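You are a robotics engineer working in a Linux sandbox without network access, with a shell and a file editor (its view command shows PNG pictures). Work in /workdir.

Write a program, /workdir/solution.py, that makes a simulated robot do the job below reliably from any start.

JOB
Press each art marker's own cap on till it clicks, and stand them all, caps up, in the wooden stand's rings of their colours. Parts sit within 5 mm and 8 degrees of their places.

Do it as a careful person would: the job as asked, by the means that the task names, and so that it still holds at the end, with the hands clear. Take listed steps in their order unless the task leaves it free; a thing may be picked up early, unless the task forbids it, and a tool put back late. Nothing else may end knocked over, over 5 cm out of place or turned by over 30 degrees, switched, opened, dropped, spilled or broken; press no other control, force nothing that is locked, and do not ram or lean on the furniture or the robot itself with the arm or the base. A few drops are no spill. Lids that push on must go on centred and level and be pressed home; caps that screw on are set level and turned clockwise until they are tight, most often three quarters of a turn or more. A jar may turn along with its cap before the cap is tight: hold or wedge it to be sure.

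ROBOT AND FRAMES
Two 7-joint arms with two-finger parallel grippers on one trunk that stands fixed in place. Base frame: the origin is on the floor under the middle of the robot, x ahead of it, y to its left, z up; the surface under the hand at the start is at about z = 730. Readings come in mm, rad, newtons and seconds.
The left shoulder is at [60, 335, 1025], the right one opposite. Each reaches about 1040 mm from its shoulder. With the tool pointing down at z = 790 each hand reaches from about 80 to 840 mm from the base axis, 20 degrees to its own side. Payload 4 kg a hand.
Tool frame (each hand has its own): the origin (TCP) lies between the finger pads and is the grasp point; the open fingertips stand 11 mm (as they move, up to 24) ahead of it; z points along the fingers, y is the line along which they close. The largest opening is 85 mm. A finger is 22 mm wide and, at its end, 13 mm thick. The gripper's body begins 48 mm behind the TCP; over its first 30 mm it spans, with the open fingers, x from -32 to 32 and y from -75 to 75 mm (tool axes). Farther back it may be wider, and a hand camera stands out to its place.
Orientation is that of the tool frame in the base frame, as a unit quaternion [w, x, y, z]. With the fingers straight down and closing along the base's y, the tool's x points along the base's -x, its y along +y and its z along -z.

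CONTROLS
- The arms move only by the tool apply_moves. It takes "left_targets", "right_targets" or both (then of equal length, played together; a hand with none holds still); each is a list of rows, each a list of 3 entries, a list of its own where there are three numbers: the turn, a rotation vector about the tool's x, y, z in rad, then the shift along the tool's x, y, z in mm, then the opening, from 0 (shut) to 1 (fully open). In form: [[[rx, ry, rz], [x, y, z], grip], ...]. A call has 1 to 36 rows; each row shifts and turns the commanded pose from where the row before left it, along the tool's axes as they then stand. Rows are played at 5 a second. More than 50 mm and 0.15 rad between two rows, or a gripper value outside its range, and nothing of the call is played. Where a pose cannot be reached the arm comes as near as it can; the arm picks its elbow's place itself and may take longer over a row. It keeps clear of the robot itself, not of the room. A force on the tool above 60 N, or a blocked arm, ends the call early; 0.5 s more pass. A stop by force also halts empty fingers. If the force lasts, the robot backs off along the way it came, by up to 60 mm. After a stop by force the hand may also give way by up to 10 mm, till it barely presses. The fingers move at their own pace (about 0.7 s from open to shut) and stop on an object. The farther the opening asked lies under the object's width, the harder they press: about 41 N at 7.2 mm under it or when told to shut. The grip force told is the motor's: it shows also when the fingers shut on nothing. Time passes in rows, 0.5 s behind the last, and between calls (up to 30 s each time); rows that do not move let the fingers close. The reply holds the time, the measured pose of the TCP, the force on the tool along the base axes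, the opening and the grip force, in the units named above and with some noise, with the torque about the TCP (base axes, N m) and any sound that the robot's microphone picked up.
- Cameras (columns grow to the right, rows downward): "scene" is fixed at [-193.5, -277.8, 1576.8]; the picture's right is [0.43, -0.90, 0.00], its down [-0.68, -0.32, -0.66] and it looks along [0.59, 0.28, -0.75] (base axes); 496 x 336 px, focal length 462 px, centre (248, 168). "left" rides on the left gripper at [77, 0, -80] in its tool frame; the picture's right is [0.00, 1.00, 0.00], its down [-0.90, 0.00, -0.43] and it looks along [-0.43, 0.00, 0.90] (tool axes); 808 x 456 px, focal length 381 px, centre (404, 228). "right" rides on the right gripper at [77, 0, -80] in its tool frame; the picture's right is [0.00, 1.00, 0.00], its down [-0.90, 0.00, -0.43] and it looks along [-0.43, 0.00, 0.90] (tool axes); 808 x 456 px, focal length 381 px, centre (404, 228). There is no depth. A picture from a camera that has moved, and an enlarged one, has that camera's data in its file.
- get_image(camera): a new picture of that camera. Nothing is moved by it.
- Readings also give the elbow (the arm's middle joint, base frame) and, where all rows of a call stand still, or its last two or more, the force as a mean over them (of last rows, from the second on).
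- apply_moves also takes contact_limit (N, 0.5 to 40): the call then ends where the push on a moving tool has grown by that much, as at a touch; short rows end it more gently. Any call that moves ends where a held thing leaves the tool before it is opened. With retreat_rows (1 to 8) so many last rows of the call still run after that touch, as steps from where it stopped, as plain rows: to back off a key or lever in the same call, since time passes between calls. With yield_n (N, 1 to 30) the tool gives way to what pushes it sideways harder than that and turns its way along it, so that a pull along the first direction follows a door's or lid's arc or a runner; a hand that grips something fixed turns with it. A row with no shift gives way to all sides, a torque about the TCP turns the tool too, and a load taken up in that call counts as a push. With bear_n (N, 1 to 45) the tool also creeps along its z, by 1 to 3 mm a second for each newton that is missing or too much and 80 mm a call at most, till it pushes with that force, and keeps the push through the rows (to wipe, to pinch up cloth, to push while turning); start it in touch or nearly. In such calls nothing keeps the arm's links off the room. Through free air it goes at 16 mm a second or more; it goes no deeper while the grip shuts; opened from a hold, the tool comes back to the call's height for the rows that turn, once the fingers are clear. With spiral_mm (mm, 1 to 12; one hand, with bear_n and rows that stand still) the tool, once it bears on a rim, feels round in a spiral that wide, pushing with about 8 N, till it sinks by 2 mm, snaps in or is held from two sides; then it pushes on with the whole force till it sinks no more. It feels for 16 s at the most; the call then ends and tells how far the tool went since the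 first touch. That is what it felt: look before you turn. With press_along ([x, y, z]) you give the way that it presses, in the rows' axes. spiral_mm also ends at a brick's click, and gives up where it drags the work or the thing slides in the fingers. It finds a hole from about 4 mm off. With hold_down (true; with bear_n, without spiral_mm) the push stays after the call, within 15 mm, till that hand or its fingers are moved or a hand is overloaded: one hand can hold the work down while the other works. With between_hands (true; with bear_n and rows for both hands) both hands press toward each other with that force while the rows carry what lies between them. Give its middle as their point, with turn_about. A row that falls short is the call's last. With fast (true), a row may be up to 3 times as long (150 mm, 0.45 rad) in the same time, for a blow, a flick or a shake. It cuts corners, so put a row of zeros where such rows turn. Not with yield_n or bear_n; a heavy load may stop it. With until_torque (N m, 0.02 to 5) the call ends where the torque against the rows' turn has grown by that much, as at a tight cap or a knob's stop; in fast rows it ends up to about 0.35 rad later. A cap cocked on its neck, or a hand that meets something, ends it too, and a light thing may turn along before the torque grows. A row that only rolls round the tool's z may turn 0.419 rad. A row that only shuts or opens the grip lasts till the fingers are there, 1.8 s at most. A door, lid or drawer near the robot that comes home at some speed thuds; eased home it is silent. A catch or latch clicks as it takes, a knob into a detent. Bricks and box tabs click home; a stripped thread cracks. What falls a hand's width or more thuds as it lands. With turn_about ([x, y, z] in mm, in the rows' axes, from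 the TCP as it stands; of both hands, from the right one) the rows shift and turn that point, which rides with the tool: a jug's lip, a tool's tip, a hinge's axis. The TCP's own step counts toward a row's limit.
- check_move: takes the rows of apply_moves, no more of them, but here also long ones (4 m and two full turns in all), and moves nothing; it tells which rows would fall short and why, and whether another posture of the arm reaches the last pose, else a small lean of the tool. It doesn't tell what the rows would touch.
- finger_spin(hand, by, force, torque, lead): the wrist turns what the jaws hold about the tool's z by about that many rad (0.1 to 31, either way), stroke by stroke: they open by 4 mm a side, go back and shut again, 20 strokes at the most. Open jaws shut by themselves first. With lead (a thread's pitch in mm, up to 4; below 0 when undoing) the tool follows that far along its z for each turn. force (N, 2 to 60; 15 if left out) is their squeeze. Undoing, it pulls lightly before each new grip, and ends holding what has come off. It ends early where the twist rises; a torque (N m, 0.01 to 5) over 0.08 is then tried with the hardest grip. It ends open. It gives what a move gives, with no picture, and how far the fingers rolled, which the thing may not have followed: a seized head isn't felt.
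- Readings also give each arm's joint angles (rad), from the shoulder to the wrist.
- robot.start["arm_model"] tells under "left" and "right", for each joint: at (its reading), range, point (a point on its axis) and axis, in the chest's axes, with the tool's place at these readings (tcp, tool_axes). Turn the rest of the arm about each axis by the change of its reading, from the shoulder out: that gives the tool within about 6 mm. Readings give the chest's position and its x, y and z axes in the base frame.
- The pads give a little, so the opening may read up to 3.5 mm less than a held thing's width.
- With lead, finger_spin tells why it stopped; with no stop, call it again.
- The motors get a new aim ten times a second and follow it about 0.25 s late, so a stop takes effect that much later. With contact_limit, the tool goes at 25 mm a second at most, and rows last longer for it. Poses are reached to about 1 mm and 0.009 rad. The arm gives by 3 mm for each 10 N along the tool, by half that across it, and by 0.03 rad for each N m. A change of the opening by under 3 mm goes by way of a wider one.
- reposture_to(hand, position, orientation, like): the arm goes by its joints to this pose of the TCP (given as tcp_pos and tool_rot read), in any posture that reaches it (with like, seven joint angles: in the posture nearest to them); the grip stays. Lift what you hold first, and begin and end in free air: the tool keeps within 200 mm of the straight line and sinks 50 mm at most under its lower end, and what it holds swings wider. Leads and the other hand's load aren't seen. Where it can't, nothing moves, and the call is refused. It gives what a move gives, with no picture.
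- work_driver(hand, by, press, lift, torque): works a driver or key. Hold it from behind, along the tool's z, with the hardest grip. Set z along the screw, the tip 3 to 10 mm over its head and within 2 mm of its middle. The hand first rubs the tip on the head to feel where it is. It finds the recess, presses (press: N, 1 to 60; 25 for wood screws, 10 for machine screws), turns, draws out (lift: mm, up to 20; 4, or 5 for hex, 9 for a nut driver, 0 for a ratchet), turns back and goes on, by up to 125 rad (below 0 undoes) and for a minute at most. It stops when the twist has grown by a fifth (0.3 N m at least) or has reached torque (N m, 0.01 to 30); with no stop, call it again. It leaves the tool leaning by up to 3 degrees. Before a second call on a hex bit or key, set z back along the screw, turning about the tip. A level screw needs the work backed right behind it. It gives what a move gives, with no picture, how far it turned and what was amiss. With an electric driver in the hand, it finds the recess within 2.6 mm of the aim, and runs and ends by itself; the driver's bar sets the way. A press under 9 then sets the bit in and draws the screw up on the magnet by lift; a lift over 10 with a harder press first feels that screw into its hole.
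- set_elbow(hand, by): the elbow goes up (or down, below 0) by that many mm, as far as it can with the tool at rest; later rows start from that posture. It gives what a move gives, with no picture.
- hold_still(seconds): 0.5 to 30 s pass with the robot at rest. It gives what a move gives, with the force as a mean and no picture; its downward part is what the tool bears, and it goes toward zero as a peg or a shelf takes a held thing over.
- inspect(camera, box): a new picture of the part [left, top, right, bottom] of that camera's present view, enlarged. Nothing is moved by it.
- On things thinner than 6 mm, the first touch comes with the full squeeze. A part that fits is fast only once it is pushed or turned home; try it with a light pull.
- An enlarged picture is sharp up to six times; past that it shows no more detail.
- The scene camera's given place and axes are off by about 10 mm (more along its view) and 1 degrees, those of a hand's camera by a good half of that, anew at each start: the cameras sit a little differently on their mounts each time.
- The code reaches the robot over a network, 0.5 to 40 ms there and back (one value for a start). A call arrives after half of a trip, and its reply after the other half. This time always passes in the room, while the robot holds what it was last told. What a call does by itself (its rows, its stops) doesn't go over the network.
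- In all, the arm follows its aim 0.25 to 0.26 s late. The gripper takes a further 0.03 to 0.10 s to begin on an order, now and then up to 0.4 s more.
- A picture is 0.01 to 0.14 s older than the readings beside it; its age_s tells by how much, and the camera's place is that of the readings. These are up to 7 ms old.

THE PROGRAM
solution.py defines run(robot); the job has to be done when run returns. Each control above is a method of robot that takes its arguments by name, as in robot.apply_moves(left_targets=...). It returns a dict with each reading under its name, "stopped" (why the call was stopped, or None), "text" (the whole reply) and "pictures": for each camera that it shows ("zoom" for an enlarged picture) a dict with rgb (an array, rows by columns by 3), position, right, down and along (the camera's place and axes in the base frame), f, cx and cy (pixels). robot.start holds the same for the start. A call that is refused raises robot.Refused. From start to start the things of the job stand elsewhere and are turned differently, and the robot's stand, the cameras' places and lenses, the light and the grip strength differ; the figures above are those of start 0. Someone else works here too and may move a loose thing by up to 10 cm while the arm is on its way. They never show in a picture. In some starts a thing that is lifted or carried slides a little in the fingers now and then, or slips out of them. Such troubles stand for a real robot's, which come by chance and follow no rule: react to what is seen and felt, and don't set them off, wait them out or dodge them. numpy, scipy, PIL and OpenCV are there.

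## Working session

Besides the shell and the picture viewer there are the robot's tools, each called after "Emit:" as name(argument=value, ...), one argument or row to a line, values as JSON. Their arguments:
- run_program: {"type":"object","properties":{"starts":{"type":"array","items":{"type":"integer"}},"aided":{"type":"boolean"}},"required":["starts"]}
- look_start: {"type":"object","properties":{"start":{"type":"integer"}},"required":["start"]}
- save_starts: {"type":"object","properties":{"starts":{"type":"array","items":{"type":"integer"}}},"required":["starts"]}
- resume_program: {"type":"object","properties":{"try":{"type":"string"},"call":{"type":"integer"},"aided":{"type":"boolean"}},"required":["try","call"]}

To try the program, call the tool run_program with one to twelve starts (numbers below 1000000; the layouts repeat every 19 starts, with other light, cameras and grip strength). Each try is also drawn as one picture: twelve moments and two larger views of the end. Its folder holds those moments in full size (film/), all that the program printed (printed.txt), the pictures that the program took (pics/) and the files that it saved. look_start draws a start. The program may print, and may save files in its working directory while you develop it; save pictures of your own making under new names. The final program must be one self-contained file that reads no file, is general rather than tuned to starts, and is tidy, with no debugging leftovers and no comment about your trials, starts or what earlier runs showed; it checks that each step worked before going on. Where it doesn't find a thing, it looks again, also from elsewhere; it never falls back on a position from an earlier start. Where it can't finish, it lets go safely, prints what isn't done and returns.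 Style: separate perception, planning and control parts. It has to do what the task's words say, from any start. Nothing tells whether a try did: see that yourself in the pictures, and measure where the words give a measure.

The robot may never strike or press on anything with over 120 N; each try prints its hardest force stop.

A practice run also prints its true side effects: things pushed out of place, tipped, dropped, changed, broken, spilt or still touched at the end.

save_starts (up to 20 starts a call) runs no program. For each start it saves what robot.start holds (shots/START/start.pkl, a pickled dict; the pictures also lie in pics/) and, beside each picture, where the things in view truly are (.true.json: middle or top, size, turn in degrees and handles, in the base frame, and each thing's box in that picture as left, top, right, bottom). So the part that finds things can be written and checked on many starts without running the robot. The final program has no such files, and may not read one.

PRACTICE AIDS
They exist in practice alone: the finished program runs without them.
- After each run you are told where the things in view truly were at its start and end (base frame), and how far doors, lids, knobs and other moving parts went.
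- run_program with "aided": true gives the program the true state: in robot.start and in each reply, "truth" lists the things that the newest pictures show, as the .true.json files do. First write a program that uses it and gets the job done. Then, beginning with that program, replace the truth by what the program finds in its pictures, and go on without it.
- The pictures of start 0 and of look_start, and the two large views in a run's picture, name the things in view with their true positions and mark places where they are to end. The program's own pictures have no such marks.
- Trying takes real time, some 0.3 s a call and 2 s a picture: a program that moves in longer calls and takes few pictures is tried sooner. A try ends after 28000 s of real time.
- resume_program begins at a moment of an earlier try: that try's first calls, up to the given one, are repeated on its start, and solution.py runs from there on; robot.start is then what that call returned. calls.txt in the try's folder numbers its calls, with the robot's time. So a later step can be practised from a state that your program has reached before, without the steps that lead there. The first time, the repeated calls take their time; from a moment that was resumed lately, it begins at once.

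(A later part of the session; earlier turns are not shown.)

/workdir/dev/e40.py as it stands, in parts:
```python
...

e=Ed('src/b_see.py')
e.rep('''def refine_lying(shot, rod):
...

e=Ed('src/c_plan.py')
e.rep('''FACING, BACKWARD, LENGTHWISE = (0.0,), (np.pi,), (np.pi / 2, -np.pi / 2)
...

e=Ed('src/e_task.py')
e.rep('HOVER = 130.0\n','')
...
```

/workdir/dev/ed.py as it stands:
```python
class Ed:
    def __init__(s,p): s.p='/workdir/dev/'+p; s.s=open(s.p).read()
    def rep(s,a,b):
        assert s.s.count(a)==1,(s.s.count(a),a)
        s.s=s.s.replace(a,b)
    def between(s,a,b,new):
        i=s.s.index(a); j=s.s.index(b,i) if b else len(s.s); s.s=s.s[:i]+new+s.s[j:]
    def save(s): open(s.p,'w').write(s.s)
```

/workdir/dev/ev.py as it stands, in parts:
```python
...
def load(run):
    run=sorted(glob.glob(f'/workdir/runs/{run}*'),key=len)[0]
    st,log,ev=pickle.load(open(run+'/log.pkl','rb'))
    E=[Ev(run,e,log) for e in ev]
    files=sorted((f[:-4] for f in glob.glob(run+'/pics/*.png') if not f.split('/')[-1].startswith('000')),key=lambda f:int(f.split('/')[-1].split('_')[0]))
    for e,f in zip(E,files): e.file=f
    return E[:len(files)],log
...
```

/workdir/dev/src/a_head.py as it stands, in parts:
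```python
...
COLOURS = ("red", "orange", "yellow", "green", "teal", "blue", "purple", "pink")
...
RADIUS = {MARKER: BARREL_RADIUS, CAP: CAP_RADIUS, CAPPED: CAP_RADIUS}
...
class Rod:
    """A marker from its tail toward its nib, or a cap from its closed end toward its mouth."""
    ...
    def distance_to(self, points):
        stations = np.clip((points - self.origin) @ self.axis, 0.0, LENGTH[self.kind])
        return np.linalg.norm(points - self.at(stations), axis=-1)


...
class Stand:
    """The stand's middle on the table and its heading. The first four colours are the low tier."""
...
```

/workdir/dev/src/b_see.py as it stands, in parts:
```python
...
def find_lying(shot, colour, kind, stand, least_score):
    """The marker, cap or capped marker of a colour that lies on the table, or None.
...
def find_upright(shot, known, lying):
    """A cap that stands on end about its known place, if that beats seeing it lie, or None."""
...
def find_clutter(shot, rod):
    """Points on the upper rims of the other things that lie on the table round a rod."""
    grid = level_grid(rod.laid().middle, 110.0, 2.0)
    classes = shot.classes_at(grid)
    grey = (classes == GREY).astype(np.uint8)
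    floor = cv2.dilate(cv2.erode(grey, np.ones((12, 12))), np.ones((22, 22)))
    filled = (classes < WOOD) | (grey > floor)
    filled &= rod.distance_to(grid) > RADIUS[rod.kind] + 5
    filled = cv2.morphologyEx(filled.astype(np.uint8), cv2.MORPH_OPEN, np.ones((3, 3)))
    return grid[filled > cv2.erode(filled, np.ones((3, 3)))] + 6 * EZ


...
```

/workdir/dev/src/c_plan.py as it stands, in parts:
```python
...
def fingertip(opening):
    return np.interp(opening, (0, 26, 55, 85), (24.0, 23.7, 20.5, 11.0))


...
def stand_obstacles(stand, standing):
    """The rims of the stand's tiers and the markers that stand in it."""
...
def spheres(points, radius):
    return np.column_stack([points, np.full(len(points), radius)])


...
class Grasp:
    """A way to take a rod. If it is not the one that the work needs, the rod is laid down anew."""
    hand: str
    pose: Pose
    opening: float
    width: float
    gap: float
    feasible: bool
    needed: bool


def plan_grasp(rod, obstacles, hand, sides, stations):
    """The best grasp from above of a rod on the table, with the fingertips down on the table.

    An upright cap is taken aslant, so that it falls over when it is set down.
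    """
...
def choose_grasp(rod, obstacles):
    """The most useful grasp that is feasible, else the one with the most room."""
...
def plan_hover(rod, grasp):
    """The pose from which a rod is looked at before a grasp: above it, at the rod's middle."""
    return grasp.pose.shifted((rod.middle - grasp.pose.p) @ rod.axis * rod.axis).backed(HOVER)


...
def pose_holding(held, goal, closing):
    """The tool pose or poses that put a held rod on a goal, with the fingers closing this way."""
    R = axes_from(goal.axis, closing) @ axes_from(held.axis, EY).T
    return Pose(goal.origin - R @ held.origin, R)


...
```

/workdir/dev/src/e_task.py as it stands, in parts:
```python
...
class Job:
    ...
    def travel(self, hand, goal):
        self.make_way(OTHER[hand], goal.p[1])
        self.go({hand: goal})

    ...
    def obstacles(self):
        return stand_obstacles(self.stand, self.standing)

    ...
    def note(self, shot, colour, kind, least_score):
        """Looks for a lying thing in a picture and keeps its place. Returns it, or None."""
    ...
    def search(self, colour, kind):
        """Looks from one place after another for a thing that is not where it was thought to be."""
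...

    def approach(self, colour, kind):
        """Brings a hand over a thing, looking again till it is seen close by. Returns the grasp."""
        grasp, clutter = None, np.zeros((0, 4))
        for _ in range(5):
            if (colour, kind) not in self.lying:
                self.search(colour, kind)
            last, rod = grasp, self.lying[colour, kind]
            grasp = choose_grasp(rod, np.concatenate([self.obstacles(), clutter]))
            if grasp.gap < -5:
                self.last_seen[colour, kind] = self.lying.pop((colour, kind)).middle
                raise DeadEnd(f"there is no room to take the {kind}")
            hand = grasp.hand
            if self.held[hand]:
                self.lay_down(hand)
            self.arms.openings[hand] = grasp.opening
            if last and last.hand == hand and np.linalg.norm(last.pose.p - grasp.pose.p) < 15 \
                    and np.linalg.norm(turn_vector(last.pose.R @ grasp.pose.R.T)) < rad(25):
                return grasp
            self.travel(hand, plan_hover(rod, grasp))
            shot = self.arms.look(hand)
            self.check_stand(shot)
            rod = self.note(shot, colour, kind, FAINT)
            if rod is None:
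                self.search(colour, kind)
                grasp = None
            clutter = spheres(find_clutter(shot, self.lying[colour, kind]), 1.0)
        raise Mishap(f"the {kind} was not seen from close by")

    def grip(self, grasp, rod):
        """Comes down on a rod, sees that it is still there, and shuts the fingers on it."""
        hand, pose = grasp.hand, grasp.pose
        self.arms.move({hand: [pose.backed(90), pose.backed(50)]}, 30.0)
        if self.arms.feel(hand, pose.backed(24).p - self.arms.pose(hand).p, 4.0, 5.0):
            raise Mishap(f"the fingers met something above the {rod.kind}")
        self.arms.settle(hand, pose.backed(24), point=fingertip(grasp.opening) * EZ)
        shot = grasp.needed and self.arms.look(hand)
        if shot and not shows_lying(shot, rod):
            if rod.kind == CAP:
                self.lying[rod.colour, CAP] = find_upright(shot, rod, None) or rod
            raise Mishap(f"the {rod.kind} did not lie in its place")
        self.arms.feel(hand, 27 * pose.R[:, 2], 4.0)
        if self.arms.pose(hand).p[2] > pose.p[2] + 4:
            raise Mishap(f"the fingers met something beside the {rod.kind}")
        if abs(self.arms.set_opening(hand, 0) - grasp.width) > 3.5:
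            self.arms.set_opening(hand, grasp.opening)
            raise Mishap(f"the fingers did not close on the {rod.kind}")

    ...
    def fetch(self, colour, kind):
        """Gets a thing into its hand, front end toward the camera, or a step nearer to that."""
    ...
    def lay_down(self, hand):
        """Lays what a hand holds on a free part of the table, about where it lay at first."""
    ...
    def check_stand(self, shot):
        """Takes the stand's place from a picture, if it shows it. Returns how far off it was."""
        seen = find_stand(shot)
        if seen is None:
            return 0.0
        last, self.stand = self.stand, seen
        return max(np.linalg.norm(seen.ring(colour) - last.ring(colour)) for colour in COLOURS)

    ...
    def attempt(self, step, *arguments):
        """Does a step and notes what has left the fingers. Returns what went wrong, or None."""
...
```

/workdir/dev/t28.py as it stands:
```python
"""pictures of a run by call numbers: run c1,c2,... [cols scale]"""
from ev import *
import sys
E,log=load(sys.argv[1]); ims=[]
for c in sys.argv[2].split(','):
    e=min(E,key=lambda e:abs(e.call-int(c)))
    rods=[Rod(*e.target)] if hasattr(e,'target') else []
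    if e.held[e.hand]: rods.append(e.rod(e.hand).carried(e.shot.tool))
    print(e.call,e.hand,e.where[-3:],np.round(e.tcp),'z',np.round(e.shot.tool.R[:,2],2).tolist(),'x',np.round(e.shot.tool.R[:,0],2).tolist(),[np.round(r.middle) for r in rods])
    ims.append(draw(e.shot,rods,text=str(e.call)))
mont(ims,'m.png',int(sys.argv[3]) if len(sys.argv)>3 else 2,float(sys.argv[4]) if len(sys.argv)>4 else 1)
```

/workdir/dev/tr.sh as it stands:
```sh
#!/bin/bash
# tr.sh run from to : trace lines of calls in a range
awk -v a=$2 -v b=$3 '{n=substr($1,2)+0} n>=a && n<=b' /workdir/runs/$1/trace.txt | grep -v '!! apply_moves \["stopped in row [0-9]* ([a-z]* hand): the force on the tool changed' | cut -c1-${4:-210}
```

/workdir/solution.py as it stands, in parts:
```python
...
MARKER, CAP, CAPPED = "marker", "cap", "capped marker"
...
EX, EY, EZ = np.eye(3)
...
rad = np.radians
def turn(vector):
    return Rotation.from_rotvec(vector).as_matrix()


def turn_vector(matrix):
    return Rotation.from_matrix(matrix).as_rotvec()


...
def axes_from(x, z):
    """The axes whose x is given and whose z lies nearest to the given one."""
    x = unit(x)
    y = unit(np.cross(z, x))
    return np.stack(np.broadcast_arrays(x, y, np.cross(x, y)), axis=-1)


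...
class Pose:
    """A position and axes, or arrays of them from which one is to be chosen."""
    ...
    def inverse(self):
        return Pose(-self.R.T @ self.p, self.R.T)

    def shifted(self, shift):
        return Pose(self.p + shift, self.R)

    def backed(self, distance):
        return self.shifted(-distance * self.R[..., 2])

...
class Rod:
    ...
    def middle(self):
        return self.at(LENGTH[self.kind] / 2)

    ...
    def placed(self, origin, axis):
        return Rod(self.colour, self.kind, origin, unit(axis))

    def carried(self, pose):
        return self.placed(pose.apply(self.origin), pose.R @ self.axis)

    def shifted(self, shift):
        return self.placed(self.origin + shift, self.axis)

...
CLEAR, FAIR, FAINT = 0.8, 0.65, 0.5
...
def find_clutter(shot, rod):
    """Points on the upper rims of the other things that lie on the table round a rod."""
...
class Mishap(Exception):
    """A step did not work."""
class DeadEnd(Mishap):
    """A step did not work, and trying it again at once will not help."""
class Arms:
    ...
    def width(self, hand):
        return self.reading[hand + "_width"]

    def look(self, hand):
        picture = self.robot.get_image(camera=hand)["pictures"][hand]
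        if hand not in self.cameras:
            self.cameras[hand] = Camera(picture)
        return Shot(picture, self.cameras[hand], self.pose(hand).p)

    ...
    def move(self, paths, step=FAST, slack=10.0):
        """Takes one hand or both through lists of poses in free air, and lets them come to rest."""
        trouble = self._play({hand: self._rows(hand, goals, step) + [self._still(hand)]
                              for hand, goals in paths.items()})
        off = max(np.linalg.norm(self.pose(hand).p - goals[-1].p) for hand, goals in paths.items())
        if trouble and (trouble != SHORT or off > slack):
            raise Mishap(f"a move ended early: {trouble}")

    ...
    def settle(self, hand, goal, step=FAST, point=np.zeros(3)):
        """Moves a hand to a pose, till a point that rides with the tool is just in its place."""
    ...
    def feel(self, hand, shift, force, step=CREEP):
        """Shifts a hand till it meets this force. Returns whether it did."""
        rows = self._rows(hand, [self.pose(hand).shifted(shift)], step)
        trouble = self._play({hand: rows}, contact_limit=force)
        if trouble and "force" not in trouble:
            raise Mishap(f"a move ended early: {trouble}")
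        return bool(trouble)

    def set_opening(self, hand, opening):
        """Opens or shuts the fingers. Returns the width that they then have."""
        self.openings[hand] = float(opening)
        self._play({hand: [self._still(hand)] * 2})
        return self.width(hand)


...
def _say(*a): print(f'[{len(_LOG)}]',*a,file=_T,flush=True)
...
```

```bash
cd /workdir/dev; ./tr.sh 014_start36 0 356 150 | grep "MISHAP\|finish\|lay_down\|search\|NOT" | head -70; echo;  ./tr.sh 016_start36 330 1100 150 | grep  "MISHAP\|finish\|lay_down\|search\|NOT\|grasp\|UPR\|slid\|heard" | grep -v snap | head -110
```

```text
[23] > finish red t=44 sw 27 15
[83] > finish orange t=147 sw 39 39
[83] > search orange marker t=147 sw 39 39
[148] > finish yellow t=255 sw 29 64
[213] > finish green t=365 sw 29 67
[272] > finish teal t=470 sw 41 68
[272] > search teal marker t=470 sw 41 68
[343] > finish blue t=586 sw 29 37
[354]    lying blue marker NOT SEEN
[355] MISHAP fetch the marker was no longer in its place

[341] > finish blue t=1224 sw 28 52
[346]    grasp left gap -3.6 False False station 102 z [-0.17, 0.01, -0.98]
[349]    grasp left gap -3.5 False False station 102 z [-0.17, 0.01, -0.98]
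[356] > lay_down left t=1250 sw 44 17
[428] > finish purple t=1372 sw 41 51
[428] > search purple marker t=1372 sw 41 51
[497] > finish pink t=1482 sw 43 35
[512] > search pink cap t=1501 sw 30 24
[564] > finish red t=1592 sw 44 38
[564] > search red marker t=1592 sw 44 38
[636] MISHAP search the marker was not found
[636] MISHAP fetch the marker was not found
[639]    standing red NOT SEEN
[639]    standing orange NOT SEEN
[645]    standing red NOT SEEN
[645]    standing orange NOT SEEN
[651]    standing red NOT SEEN
[651]    standing orange NOT SEEN
[656]    standing red NOT SEEN
[656]    standing orange NOT SEEN
[656] > finish orange t=1720 sw 42 27
[687] MISHAP fetch the fingers met something beside the cap
[696] MISHAP fetch the fingers met something beside the cap
[708] MISHAP fetch the fingers met something beside the cap
[719] MISHAP fetch the fingers met something beside the cap
[729] MISHAP fetch the fingers met something beside the cap
[738] MISHAP fetch the fingers met something beside the cap
[738] > lay_down left t=1832 sw 11 25
[751] > finish red t=1856 sw 9 18
[751] > search red marker t=1856 sw 9 18
[823] MISHAP search the marker was not found
[823] MISHAP fetch the marker was not found
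[826]    standing red NOT SEEN
[826]    standing orange NOT SEEN
[832]    standing red NOT SEEN
[832]    standing orange NOT SEEN
[838]    standing red NOT SEEN
[838]    standing orange NOT SEEN
[843]    standing red NOT SEEN
[843]    standing orange NOT SEEN
[843] > finish orange t=1995 sw 42 25
[868] MISHAP fetch the fingers met something beside the cap
[878] MISHAP fetch the fingers met something beside the cap
[887] MISHAP fetch the fingers met something beside the cap
[939] > finish red t=2149 sw 39 34
[939] > search red marker t=2149 sw 39 34
[1014] MISHAP search the marker was not found
[1014] MISHAP fetch the marker was not found
[1017]    standing red NOT SEEN
[1023]    standing red NOT SEEN
[1029]    standing red NOT SEEN
[1034]    standing red NOT SEEN
```

View /workdir/runs/016_start36/film.png

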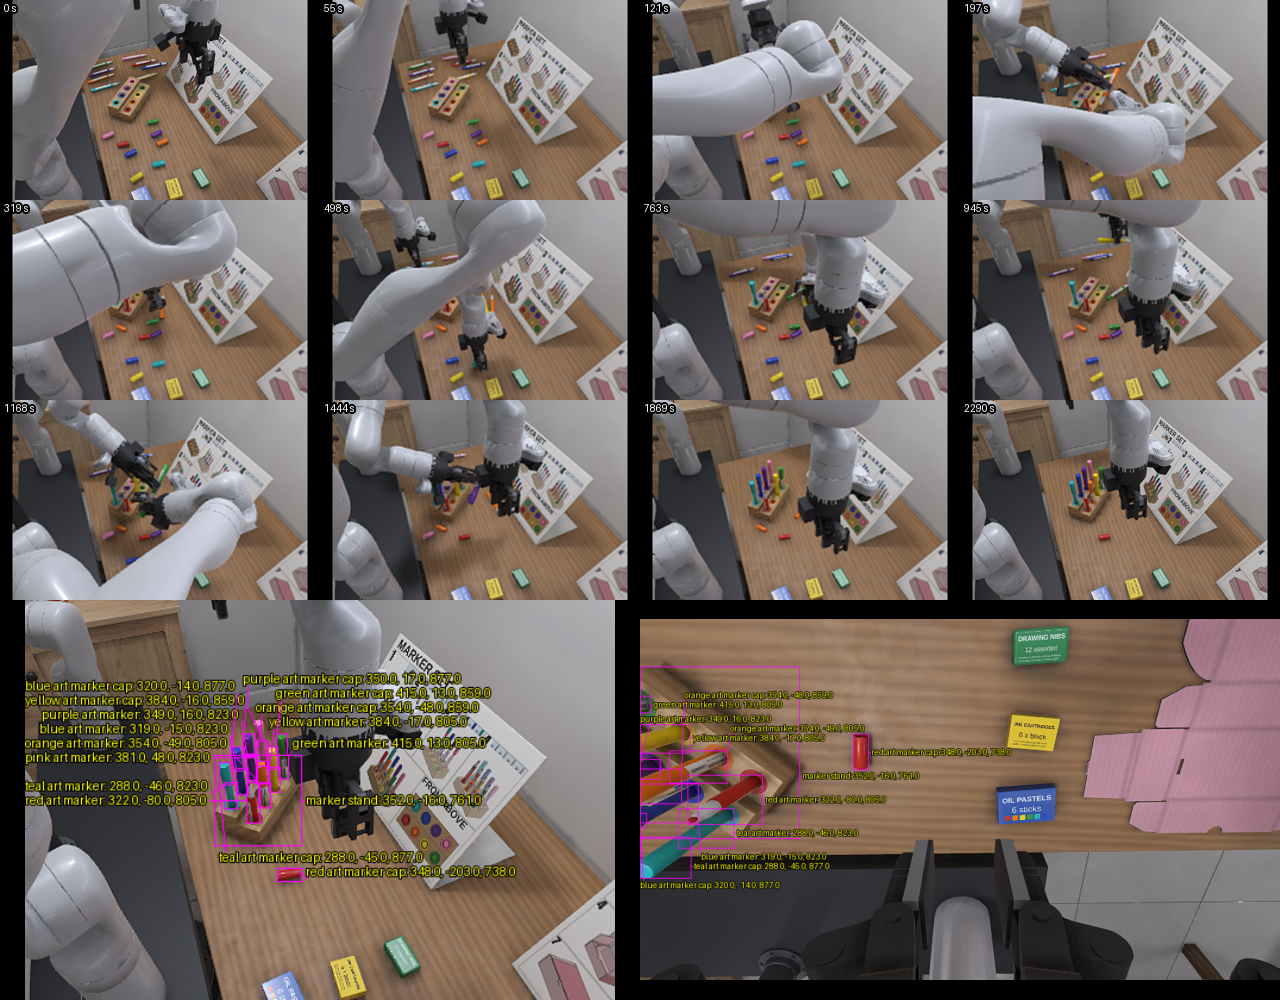

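```bash
cd /workdir/dev; python t28.py 016_start36 49,53,56,104,109,119 3 0.6; cp m.png m2.png; python t28.py 015_start42 128,135,138,157,163,191 3 0.6; ./tr.sh 015_start42 135 175 | cut -c1-200
```

```text
49 left ['fetch', 'pick_up', 'approach'] [ 494. -133.  882.] z [0.1, 0.24, -0.96] x [0.36, 0.89, 0.26] []
53 left ['fetch', 'pick_up', 'approach'] [504. -99. 883.] z [-0.0, 0.0, -1.0] x [-0.37, -0.93, 0.0] []
56 left ['fetch', 'pick_up', 'approach'] [ 507. -100.  884.] z [-0.0, 0.0, -1.0] x [0.38, 0.93, 0.0] []
104 right ['fetch', 'pick_up', 'approach'] [ 248. -133.  886.] z [0.24, -0.03, -0.97] x [-0.59, 0.78, -0.18] []
109 right ['fetch', 'pick_up', 'grip'] [ 273. -130.  780.] z [0.17, -0.08, -0.98] x [-0.61, 0.77, -0.17] [array([ 280., -134.,  739.])]
119 right ['fetch', 'pick_up', 'grip'] [ 275. -133.  780.] z [0.13, -0.01, -0.99] x [-0.61, 0.78, -0.09] [array([ 280., -134.,  739.])]
128 right ['next_step', 'fetch', 'check_hold'] [ 331. -119.  886.] z [0.03, -0.08, -1.0] x [0.95, 0.32, 0.0] [array([ 332., -120.,  870.])]
135 right ['press_cap', 'try_cap', 'check_hold'] [ 377. -238.  932.] z [-0.26, 0.72, -0.64] x [0.66, 0.62, 0.43] [array([ 373., -226.,  920.])]
140 right ['check_hold', 'lay_down', 'view'] [ 373.  -74. 1012.] z [-0.01, -0.0, -1.0] x [1.0, -0.0, -0.01] [array([ 364.,  -74., 1008.])]
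155 right ['fetch', 'pick_up', 'approach'] [ 350. -122.  883.] z [0.09, -0.09, -0.99] x [1.0, 0.0, 0.09] []
163 right ['next_step', 'fetch', 'check_hold'] [ 346. -120.  887.] z [0.09, -0.09, -0.99] x [1.0, -0.0, 0.09] [array([ 349., -122.,  870.])]
191 right ['next_step', 'fetch', 'check_hold'] [ 345. -119.  884.] z [0.09, -0.09, -0.99] x [1.0, 0.01, 0.09] [array([ 346., -120.,  867.])]
[135]    held cap mid [-8.8  0.3  4.7] d [ -8.5   0.2 -12.7] daxis [ 0.   9.4 -0.2] score 0.90
[135] > lay_down right t=1026 sw 41 34
[146]    feel right True went 38.8 of 70.0 z 755.7 F [-0.5 -0.2  0.9] tip [ 314.7 -134.3  752.7]
[148] MISHAP press_cap the cap had slid in the right hand
[148] > fetch pink cap t=1053 sw 38 8
[157]    feel right False went 28.5 of 26.8 z 778.8 F [-0.4 -0.5 -0.3] tip None
[160]    feel right True went 24.0 of 27.0 z 756.4 F [-0.4  0.6  1.1] tip None
[163]    held cap mid [-9.2 -0.1 17.9] d [-10.3  -0.8   0.2] daxis [-0. 12.  0.] score 0.73
[163] > lay_down right t=1073 sw 38 32
[172]    feel right True went 49.9 of 70.0 z 755.5 F [-0.2  0.   1.2] tip [ 316.2 -134.3  739. ]
[174] MISHAP fetch the cap had slid in the right hand
[174] > fetch pink cap t=1091 sw 38 39
```

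View /workdir/dev/m2.png

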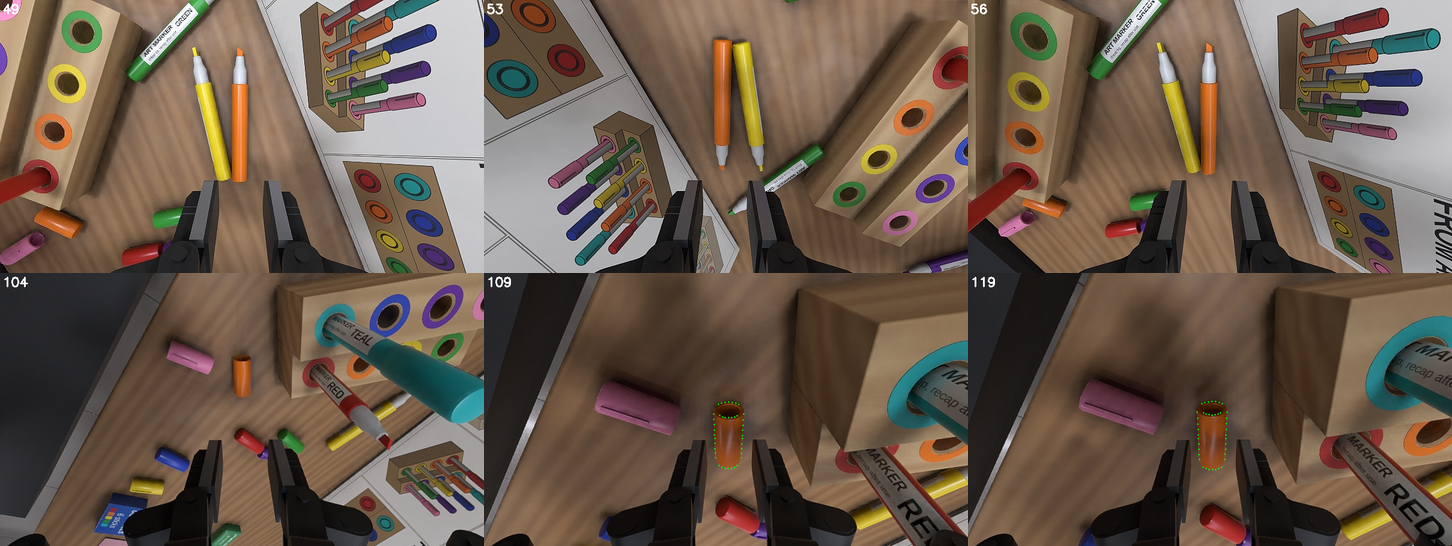

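View /workdir/dev/m.png

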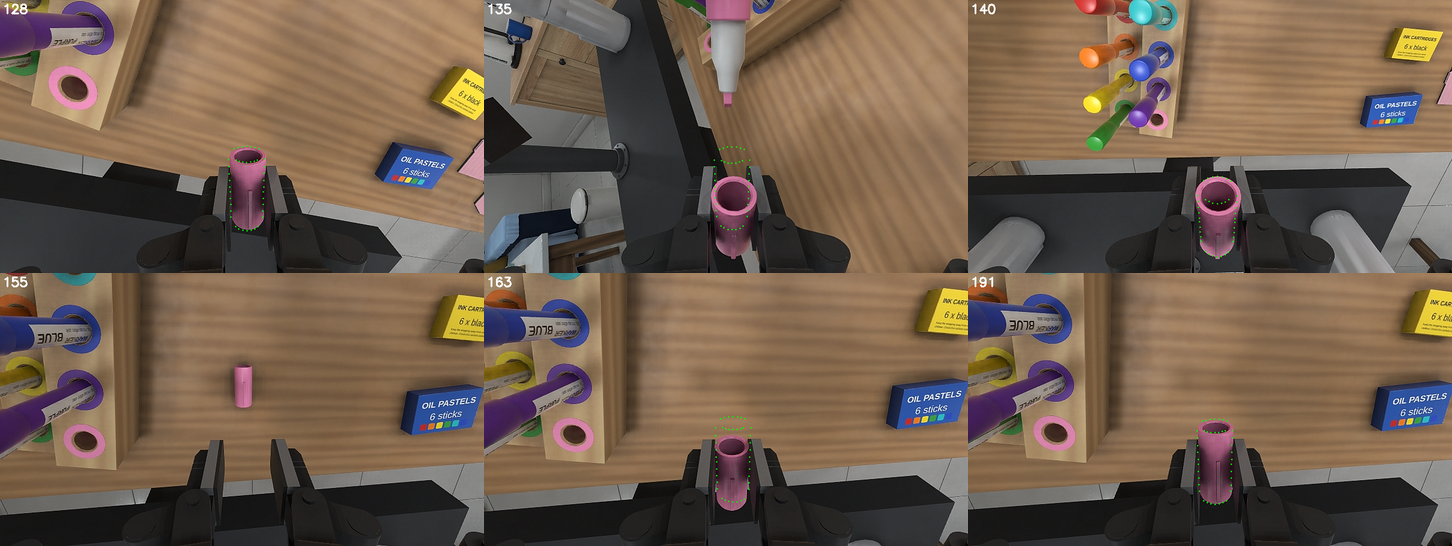

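```bash
cd /workdir/dev; python - <<'EOF'
from ed import Ed
e=Ed('src/e_task.py')
e.between('    def approach(self','    def grip(self','''    def approach(self, colour, kind):
        """Brings a hand over a thing, looking again till it is seen close by. Returns the grasp."""
        earlier, clutter = [], np.zeros((0, 4))
        for _ in range(6):
            if (colour, kind) not in self.lying:
                self.search(colour, kind)
            rod = self.lying[colour, kind]
            grasp = choose_grasp(rod, np.concatenate([self.obstacles(), clutter]))
            if grasp.gap < -5:
                self.last_seen[colour, kind] = self.lying.pop((colour, kind)).middle
                raise DeadEnd(f"there is no room to take the {kind}")
            if self.held[grasp.hand]:
                self.lay_down(grasp.hand)
            self.arms.openings[grasp.hand] = grasp.opening
            if earlier and grasp.is_like(earlier[-1]):
                return grasp
            self.travel(grasp.hand, plan_hover(rod, grasp))
            if len(earlier) == 2:
                return grasp
            earlier.append(grasp)
            shot = self.arms.look(grasp.hand)
            self.check_stand(shot)
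            if self.note(shot, colour, kind, FAINT) is None:
                self.search(colour, kind)
                earlier = []
            clutter = spheres(find_clutter(shot, self.lying[colour, kind]), 1.0)
        raise Mishap(f"the {kind} was not seen from close by")

''')
e.save()
e=Ed('src/c_plan.py')
e.rep('''    needed: bool

''','''    needed: bool

    def is_like(self, other):
        return (self.hand == other.hand and np.linalg.norm(self.pose.p - other.pose.p) < 15
                and np.linalg.norm(turn_vector(self.pose.R @ other.pose.R.T)) < rad(25))

''')
e.save()
EOF
cat > stage1.py <<'EOF'

# ---- staged troubles (development only) ----
def _upright(s,c,mouth_up):
    g=s.approach(c,CAP); rod=s.lying[c,CAP]; a=s.arms
    sg=1 if mouth_up else -1
    def pose(p,mid):
        R=axes_from(rod.axis,-EZ)@turn(rad(p)*EY); return Pose(mid+(1.6-fingertip(26))*R[:,2],R)
    opts=[(p,pose(p,rod.middle)) for p in (45,-45)]
    for p,P in opts:
        held=rod.carried(P.inverse()); Q=pose(-p,rod.middle+12*EZ)
        if held.carried(Q).axis[2]*sg>0.9: break
    a.move({'right':[P.shifted(150*EZ),P.shifted(20*EZ)]},30); a.settle('right',P.shifted(20*EZ)); a.feel('right',-24*EZ,4); a.set_opening('right',0)
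    a.move({'right':[P.shifted(120*EZ),Q.shifted(120*EZ),Q.shifted(20*EZ)]},30); a.feel('right',-35*EZ,2); a.set_opening('right',40)
    a.move({'right':[a.pose('right').backed(120)]},20); s.last_seen[c,CAP]=rod.middle+[30,20,0]; del s.lying[c,CAP]
def _beside(s,c,d,angle,along,gap):
    s.approach(d,MARKER); o=s.lying[d,MARKER]; s.fetch(c,MARKER); h=s.held['left']; a=s.arms
    ax=turn(rad(angle)*EZ)@o.axis; side=np.cross(EZ,o.axis)*np.sign(angle)
    goal=h.placed(o.origin+along*o.axis+side*(15.2+gap),ax)
    P=pose_holding(h,goal,np.cross(-EZ,ax))
    # hold it by the lower part of the pads and drop it from just above its neighbour
    s.travel('left',P.shifted(60*EZ)); a.feel('left',-70*EZ,2); a.set_opening('left',a.width('left')+4); s.held['left']=None
    a.move({'left':[a.pose('left').backed(130)]},20); s.lying[c,MARKER]=goal
_sur3=Job.survey
def _sur4(s):
    global WANT
    _sur3(s)
    caps=sorted((r for (c,k),r in s.lying.items() if k==CAP),key=lambda r:-min([np.linalg.norm(r.middle-q.middle) for q in s.lying.values() if q is not r]+[np.linalg.norm(r.middle[:2]-[s.stand.x,s.stand.y])-110]))
    WANT=[r.colour for r in caps[:2]]
    for k,c in enumerate(WANT): s.attempt(_upright,s,c,k==0)
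    M=sorted((r for (c,k),r in s.lying.items() if k==MARKER),key=lambda r:-r.middle[1])
    d=M[0]; c=M[-1]; out=np.sign(np.cross(EZ,d.axis)[1])
    s.attempt(_beside,s,c.colour,d.colour,out*ANGLE,ALONG,1.0); WANT+=[c.colour,d.colour]
    _say('STAGED',WANT)
Job.survey=_sur4
_fin3=Job.finish
def _fin4(s,c):
    if c in WANT: _fin3(s,c)
Job.finish=_fin4
ROUNDS=2; ANGLE=3; ALONG=25
EOF
python build.py 8 1800; cat stage1.py >> ../solution.py
```

```text
(no output)
```

Emit:
run_program(
  starts=[5,9,13],
)

```text
start 5: the program ran to its end; ended at 834 s after 471 calls; force stops 0; side effects: none; picture: runs/017_start5/film.png
truly, at the start (base frame, mm): marker stand middle [482.0, -27.0, 761.0], turned -164.0 degrees; red art marker middle [561.0, 220.0, 738.0], turned -88.0 degrees; orange art marker middle [404.0, 177.0, 738.0], turned -85.0 degrees; yellow art marker middle [572.0, 136.0, 738.0], turned -85.0 degrees; green art marker middle [401.0, 285.0, 738.0], turned -90.0 degrees; teal art marker middle [419.0, 131.0, 738.0], turned -89.0 degrees; blue art marker middle [554.0, 171.0, 738.0], turned -90.0 degrees; purple art marker middle [389.0, 225.0, 738.0], turned -92.0 degrees; pink art marker middle [601.0, 294.0, 738.0], turned -91.0 degrees; red art marker cap middle [360.0, -215.0, 740.0], turned 87.0 degrees; orange art marker cap middle [515.0, -257.0, 740.0], turned 92.0 degrees; yellow art marker cap middle [396.0, -320.0, 740.0], turned 105.0 degrees; green art marker cap middle [468.0, -152.0, 740.0], turned 79.0 degrees; teal art marker cap middle [497.0, -308.0, 740.0], turned 84.0 degrees; blue art marker cap middle [326.0, -268.0, 740.0], turned 100.0 degrees; purple art marker cap middle [449.0, -216.0, 740.0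], turned 96.0 degrees
truly, at the end (base frame, mm): marker stand middle [482.0, -27.0, 761.0], turned -164.0 degrees; red art marker middle [561.0, 220.0, 738.0], turned -88.0 degrees; orange art marker middle [404.0, 177.0, 738.0], turned -85.0 degrees; yellow art marker middle [453.0, -9.0, 805.0], turned -90.0 degrees; green art marker middle [401.0, 285.0, 738.0], turned -90.0 degrees; teal art marker middle [551.0, -30.0, 823.0], turned -90.0 degrees; blue art marker middle [554.0, 171.0, 738.0], turned -90.0 degrees; purple art marker middle [467.0, -55.0, 823.0], turned -49.0 degrees; pink art marker middle [425.0, -68.0, 823.0], turned 38.0 degrees; red art marker cap middle [360.0, -215.0, 740.0], turned 87.0 degrees; orange art marker cap middle [515.0, -257.0, 740.0], turned 92.0 degrees; yellow art marker cap middle [454.0, -10.0, 859.0], turned 56.0 degrees; green art marker cap middle [468.0, -152.0, 740.0], turned 79.0 degrees; teal art marker cap middle [551.0, -29.0, 877.0], turned -180.0 degrees; blue art marker cap middle [326.0, -268.0, 740.0], turned 100.0 degrees; purple art marker cap middle [467.0, -54.0, 877.0], turned -135.0 degrees
A step did not work: a move ended early: out of reach.
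A step did not work: a move ended early: out of reach.
A step did not work: a move ended early: out of reach.
A step did not work: the fingers met something beside the marker.
Not done: red, orange, green, blue

start 9: the program ran to its end; ended at 639 s after 370 calls; force stops 0; side effects: none; picture: runs/017_start9/film.png
truly, at the start (base frame, mm): marker stand middle [461.0, -36.0, 761.0], turned -20.0 degrees; red art marker middle [559.0, 218.0, 738.0], turned -90.0 degrees; orange art marker middle [399.0, 176.0, 738.0], turned -87.0 degrees; yellow art marker middle [600.0, 135.0, 738.0], turned -88.0 degrees; green art marker middle [421.0, 276.0, 738.0], turned -92.0 degrees; teal art marker middle [396.0, 93.0, 738.0], turned -83.0 degrees; blue art marker middle [625.0, 171.0, 738.0], turned -89.0 degrees; purple art marker middle [396.0, 217.0, 738.0], turned -85.0 degrees; pink art marker middle [572.0, 270.0, 738.0], turned -94.0 degrees; red art marker cap middle [340.0, -209.0, 740.0], turned 85.0 degrees; orange art marker cap middle [497.0, -261.0, 740.0], turned 91.0 degrees; yellow art marker cap middle [405.0, -313.0, 740.0], turned 102.0 degrees; green art marker cap middle [477.0, -163.0, 740.0], turned 77.0 degrees; teal art marker cap middle [516.0, -336.0, 740.0], turned 89.0 degrees; blue art marker cap middle [402.0, -271.0, 740.0], turned 101.0 degrees; purple art marker cap middle [513.0, -212.0, 740.0], turned 103.0 degrees
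truly, at the end (base frame, mm): marker stand middle [461.0, -36.0, 761.0], turned -20.0 degrees; red art marker middle [390.0, -36.0, 805.0], turned 25.0 degrees; orange art marker middle [399.0, 176.0, 738.0], turned -87.0 degrees; yellow art marker middle [600.0, 135.0, 738.0], turned -88.0 degrees; green art marker middle [516.0, -80.0, 805.0], turned -33.0 degrees; teal art marker middle [406.0, 10.0, 823.0], turned -58.0 degrees; blue art marker middle [625.0, 171.0, 738.0], turned -89.0 degrees; purple art marker middle [396.0, 217.0, 738.0], turned -85.0 degrees; pink art marker middle [572.0, 270.0, 738.0], turned -94.0 degrees; red art marker cap middle [389.0, -37.0, 859.0], turned -74.0 degrees; orange art marker cap middle [498.0, -237.0, 738.0], turned -91.0 degrees; yellow art marker cap middle [405.0, -313.0, 740.0], turned 102.0 degrees; green art marker cap middle [516.0, -79.0, 859.0], turned -178.0 degrees; teal art marker cap middle [407.0, 9.0, 877.0], turned 50.0 degrees; blue art marker cap middle [402.0, -271.0, 740.0], turned 101.0 degrees; purple art marker cap middle [513.0, -212.0, 740.0], turned 103.0 degrees
A step did not work: a move ended early: out of reach.
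A step did not work: a move ended early: out of reach.
A step did not work: a move ended early: out of reach.
A step did not work: a move ended early: out of reach.
A step did not work: a move ended early: out of reach.
A step did not work: a move ended early: out of reach.
A step did not work: a move ended early: out of reach.
A step did not work: a move ended early: out of reach.
A step did not work: a move ended early: out of reach.
Not done: orange, yellow, blue, purple, pink

start 13: the program ran to its end; ended at 566 s after 325 calls; force stops 0; side effects: none; picture: runs/017_start13/film.png
truly, at the start (base frame, mm): marker stand middle [468.0, 54.0, 761.0], turned -173.0 degrees; red art marker middle [520.0, 330.0, 738.0], turned -88.0 degrees; orange art marker middle [370.0, 282.0, 738.0], turned -91.0 degrees; yellow art marker middle [528.0, 198.0, 738.0], turned -94.0 degrees; green art marker middle [338.0, 382.0, 738.0], turned -85.0 degrees; teal art marker middle [328.0, 179.0, 738.0], turned -79.0 degrees; blue art marker middle [534.0, 251.0, 738.0], turned -92.0 degrees; purple art marker middle [360.0, 332.0, 738.0], turned -98.0 degrees; pink art marker middle [548.0, 376.0, 738.0], turned -92.0 degrees; red art marker cap middle [313.0, -103.0, 740.0], turned 86.0 degrees; orange art marker cap middle [440.0, -161.0, 740.0], turned 87.0 degrees; yellow art marker cap middle [283.0, -225.0, 740.0], turned 96.0 degrees; green art marker cap middle [447.0, -47.0, 740.0], turned 84.0 degrees; teal art marker cap middle [480.0, -240.0, 740.0], turned 94.0 degrees; blue art marker cap middle [292.0, -181.0, 740.0], turned 99.0 degrees; purple art marker cap middle [379.0, -112.0, 740.0], turned 90.0 degrees
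truly, at the end (base frame, mm): marker stand middle [468.0, 54.0, 761.0], turned -173.0 degrees; red art marker middle [520.0, 330.0, 738.0], turned -88.0 degrees; orange art marker middle [486.0, 80.0, 805.0], turned -180.0 degrees; yellow art marker middle [528.0, 198.0, 738.0], turned -94.0 degrees; green art marker middle [399.0, 70.0, 805.0], turned -30.0 degrees; teal art marker middle [535.0, 39.0, 823.0], turned -91.0 degrees; blue art marker middle [534.0, 251.0, 738.0], turned -92.0 degrees; purple art marker middle [360.0, 332.0, 738.0], turned -98.0 degrees; pink art marker middle [548.0, 376.0, 738.0], turned -92.0 degrees; red art marker cap middle [313.0, -103.0, 740.0], turned 86.0 degrees; orange art marker cap middle [486.0, 81.0, 859.0], turned 180.0 degrees; yellow art marker cap middle [283.0, -225.0, 740.0], turned 96.0 degrees; green art marker cap middle [399.0, 71.0, 859.0], turned -169.0 degrees; teal art marker cap middle [535.0, 40.0, 877.0], turned -178.0 degrees; blue art marker cap middle [292.0, -181.0, 740.0], turned 99.0 degrees; purple art marker cap middle [379.0, -112.0, 740.0], turned 90.0 degrees
A step did not work: a move ended early: out of reach.
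A step did not work: a move ended early: out of reach.
A step did not work: the marker did not lie in its place.
Not done: red, yellow, blue, purple, pink
```

```bash
cd /workdir/dev; for n in 5 9 13; do echo == $n; ./tr.sh 017_start$n 0 900 230 | grep  "MISHAP\|finish\|lay_down\|search\|grasp\|UPR\|slid\|STAGED\|out of reach\|lying" | grep -v snap | head -42; done
```

```text
== 5
[31]    !! apply_moves ['right hand out of reach, approached as far as the arm can: row 16 (row 16: joint 4 at its end (1 is at the shoulder); short by 2.0 mm and 0.087 rad)']
[35]    !! apply_moves ['right hand out of reach, approached as far as the arm can: row 7 (row 7: joint 4 at its end (1 is at the shoulder); short by 3.0 mm and 0.105 rad)']
[55] STAGED ['yellow', 'purple', 'teal', 'pink']
[55] > finish yellow t=113 sw 50 25
[55] > search yellow marker t=113 sw 50 25
[77]    UPRIGHT yellow [ 390.2 -320.5  730. ]
[77]    grasp left gap 1.8 True False station 26 z [0.48, 0.01, -0.88]
[77] > lay_down left t=142 sw 27 32
[93]    !! apply_moves ['left hand out of reach, approached as far as the arm can: row 1 (row 1: the arm would meet the other arm; short by 29.0 mm and 0.0 rad)']
[93] MISHAP fetch a move ended early: out of reach
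[106]    grasp right gap 100.0 True False station 29 z [0.14, -0.41, -0.9]
[109]    UPRIGHT yellow [ 389.6 -320.2  730. ]
[109]    grasp right gap -0.2 False False station 31 z [-0.21, 0.37, -0.91]
[112]    UPRIGHT yellow [ 390.1 -320.8  730. ]
[112]    grasp right gap 1.3 True False station 29 z [0.14, -0.41, -0.9]
[120] > lay_down right t=226 sw 29 35
[146] > lay_down right t=267 sw 29 34
[204] > finish teal t=374 sw 42 45
[207]    grasp left gap -4.4 False False station 102 z [0.26, 0.01, -0.97]
[210]    grasp left gap -4.4 False False station 102 z [0.26, 0.01, -0.97]
[219] MISHAP fetch the fingers met something beside the marker
[223]    grasp left gap -2.5 False False station 102 z [0.26, 0.01, -0.97]
[226]    grasp left gap -0.1 False False station 102 z [0.0, -0.09, -1.0]
[232] > lay_down left t=426 sw 37 45
[304] > finish purple t=547 sw 29 39
[304] > search purple marker t=547 sw 29 39
[367] > finish pink t=651 sw 36 32
== 9
[32]    !! apply_moves ['right hand out of reach, approached as far as the arm can: row 20 (row 20: joint 4 at its end (1 is at the shoulder); short by 17.0 mm and 0.0 rad)']
[33]    !! apply_moves ['right hand out of reach, approached as far as the arm can: row 1 (row 1: joint 4 at its end (1 is at the shoulder); short by 33.0 mm and 0.0 rad)', 'heard: thud']
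[52] STAGED ['teal', 'red', 'teal', 'green']
[52] > finish red t=105 sw 25 74
[52] > search red marker t=105 sw 25 74
[72]    !! apply_moves ['right hand out of reach, approached as far as the arm can: row 1 (row 1: joint 4 at its end (1 is at the shoulder); short by 35.0 mm and 0.0 rad)']
[72] MISHAP fetch a move ended early: out of reach
[73]    !! apply_moves ['right hand out of reach, approached as far as the arm can: row 1 (row 1: joint 4 at its end (1 is at the shoulder); short by 32.0 mm and 0.0 rad)']
[73] MISHAP fetch a move ended early: out of reach
[74]    !! apply_moves ['right hand out of reach, approached as far as the arm can: row 1 (row 1: joint 4 at its end (1 is at the shoulder); short by 40.0 mm and 0.0 rad)']
[74] MISHAP fetch a move ended early: out of reach
[75]    !! apply_moves ['right hand out of reach, approached as far as the arm can: row 1 (row 1: joint 4 at its end (1 is at the shoulder); short by 33.0 mm and 0.0 rad)']
[75] MISHAP fetch a move ended early: out of reach
[76]    !! apply_moves ['right hand out of reach, approached as far as the arm can: row 1 (row 1: joint 4 at its end (1 is at the shoulder); short by 29.0 mm and 0.0 rad)']
[76] MISHAP fetch a move ended early: out of reach
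[77]    !! apply_moves ['right hand out of reach, approached as far as the arm can: row 1 (row 1: joint 4 at its end (1 is at the shoulder); short by 25.0 mm and 0.0 rad)']
[77] MISHAP fetch a move ended early: out of reach
[77] > lay_down left t=133 sw 24 59
[88] > finish green t=149 sw 23 59
[91]    grasp left gap 5.7 True False station -2 z [-0.08, 0.09, -0.99]
[94]    grasp left gap 0.1 False False station 8 z [-0.08, 0.09, -0.99]
[100] > lay_down left t=167 sw 21 59
[126]    !! apply_moves ['right hand out of reach, approached as far as the arm can: row 1 (row 1: joint 4 at its end (1 is at the shoulder); short by 22.0 mm and 0.0 rad)']
[126] MISHAP fetch a move ended early: out of reach
[178] > finish teal t=305 sw 29 49
[192]    grasp right gap -1.3 False False station 21 z [0.05, -0.19, -0.98]
[206] > lay_down right t=350 sw 27 30
[286] > finish red t=491 sw 44 20
== 13
[31]    !! apply_moves ['right hand out of reach, approached as far as the arm can: row 18 (row 18: joint 4 at its end (1 is at the shoulder); short by 2.0 mm and 0.07 rad)']
[32]    !! apply_moves ['right hand out of reach, approached as far as the arm can: row 2 (row 2: joint 4 at its end (1 is at the shoulder); short by 35.0 mm and 0.0 rad)', 'heard: thud']
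[52] STAGED ['teal', 'orange', 'teal', 'green']
[52] > finish orange t=108 sw 61 48
[60]    lying orange marker NOT SEEN
[61] MISHAP fetch the marker did not lie in its place
[64]    grasp left gap -1.0 False False station 66 z [-0.17, 0.09, -0.98]
[124] > finish green t=237 sw 29 45
[127]    grasp left gap 2.2 True False station -2 z [-0.26, -0.02, -0.97]
[130]    grasp left gap 2.2 True False station -2 z [-0.26, -0.02, -0.97]
[136] > lay_down left t=254 sw 24 45
[212] > finish teal t=376 sw 29 37
```

```bash
cd /workdir/dev; python - <<'EOF'
from ed import Ed
e=Ed('src/b_see.py')
e.rep('''    filled &= rod.distance_to(grid) > RADIUS[rod.kind] + 5
''','''    filled &= rod.distance_to(grid) > RADIUS[rod.kind] + 5
    if rod.upright:
        filled &= classes != COLOURS.index(rod.colour)
''')
e.save()
EOF
cat > t37.py <<'EOF'
from ev import *
E,log=load('017_start5')
for e in E:
    if e.call in (77,109,112):
        s=e.shot; st=Stand(*e.stand); k=Rod('yellow',CAP,*e.lying['yellow',CAP])
        u=find_upright(s,k,find_lying(s,'yellow',CAP,st,FAINT)); c=spheres(find_clutter(s,u),1.0)
        g=choose_grasp(u,np.concatenate([stand_obstacles(st,[]),c])); print(e.call,u.origin,g.hand,g.gap,g.feasible)
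EOF
python t37.py; python t28.py 017_start5 77,112,122,135 2 0.7; python build.py 8 2500
```

```text
77 [ 390.2 -320.5  730. ] right 20.18597213131615 True
109 [ 389.6 -320.2  730. ] right 15.724010432881073 True
112 [ 390.1 -320.8  730. ] right 18.653034605374096 True
77 right ['fetch', 'pick_up', 'approach'] [ 390. -296.  885.] z [0.04, -0.17, -0.98] x [0.97, 0.25, -0.0] []
112 right ['fetch', 'pick_up', 'approach'] [ 418. -369.  868.] z [-0.21, 0.36, -0.91] x [0.46, -0.78, -0.42] []
123 right ['fetch', 'lay_down', 'view'] [ 434. -260. 1012.] z [0.01, 0.0, -1.0] x [1.0, -0.0, 0.01] [array([ 434., -260., 1004.])]
135 right ['fetch', 'pick_up', 'approach'] [ 396. -309.  882.] z [0.09, -0.14, -0.99] x [0.5, -0.85, 0.17] []
```

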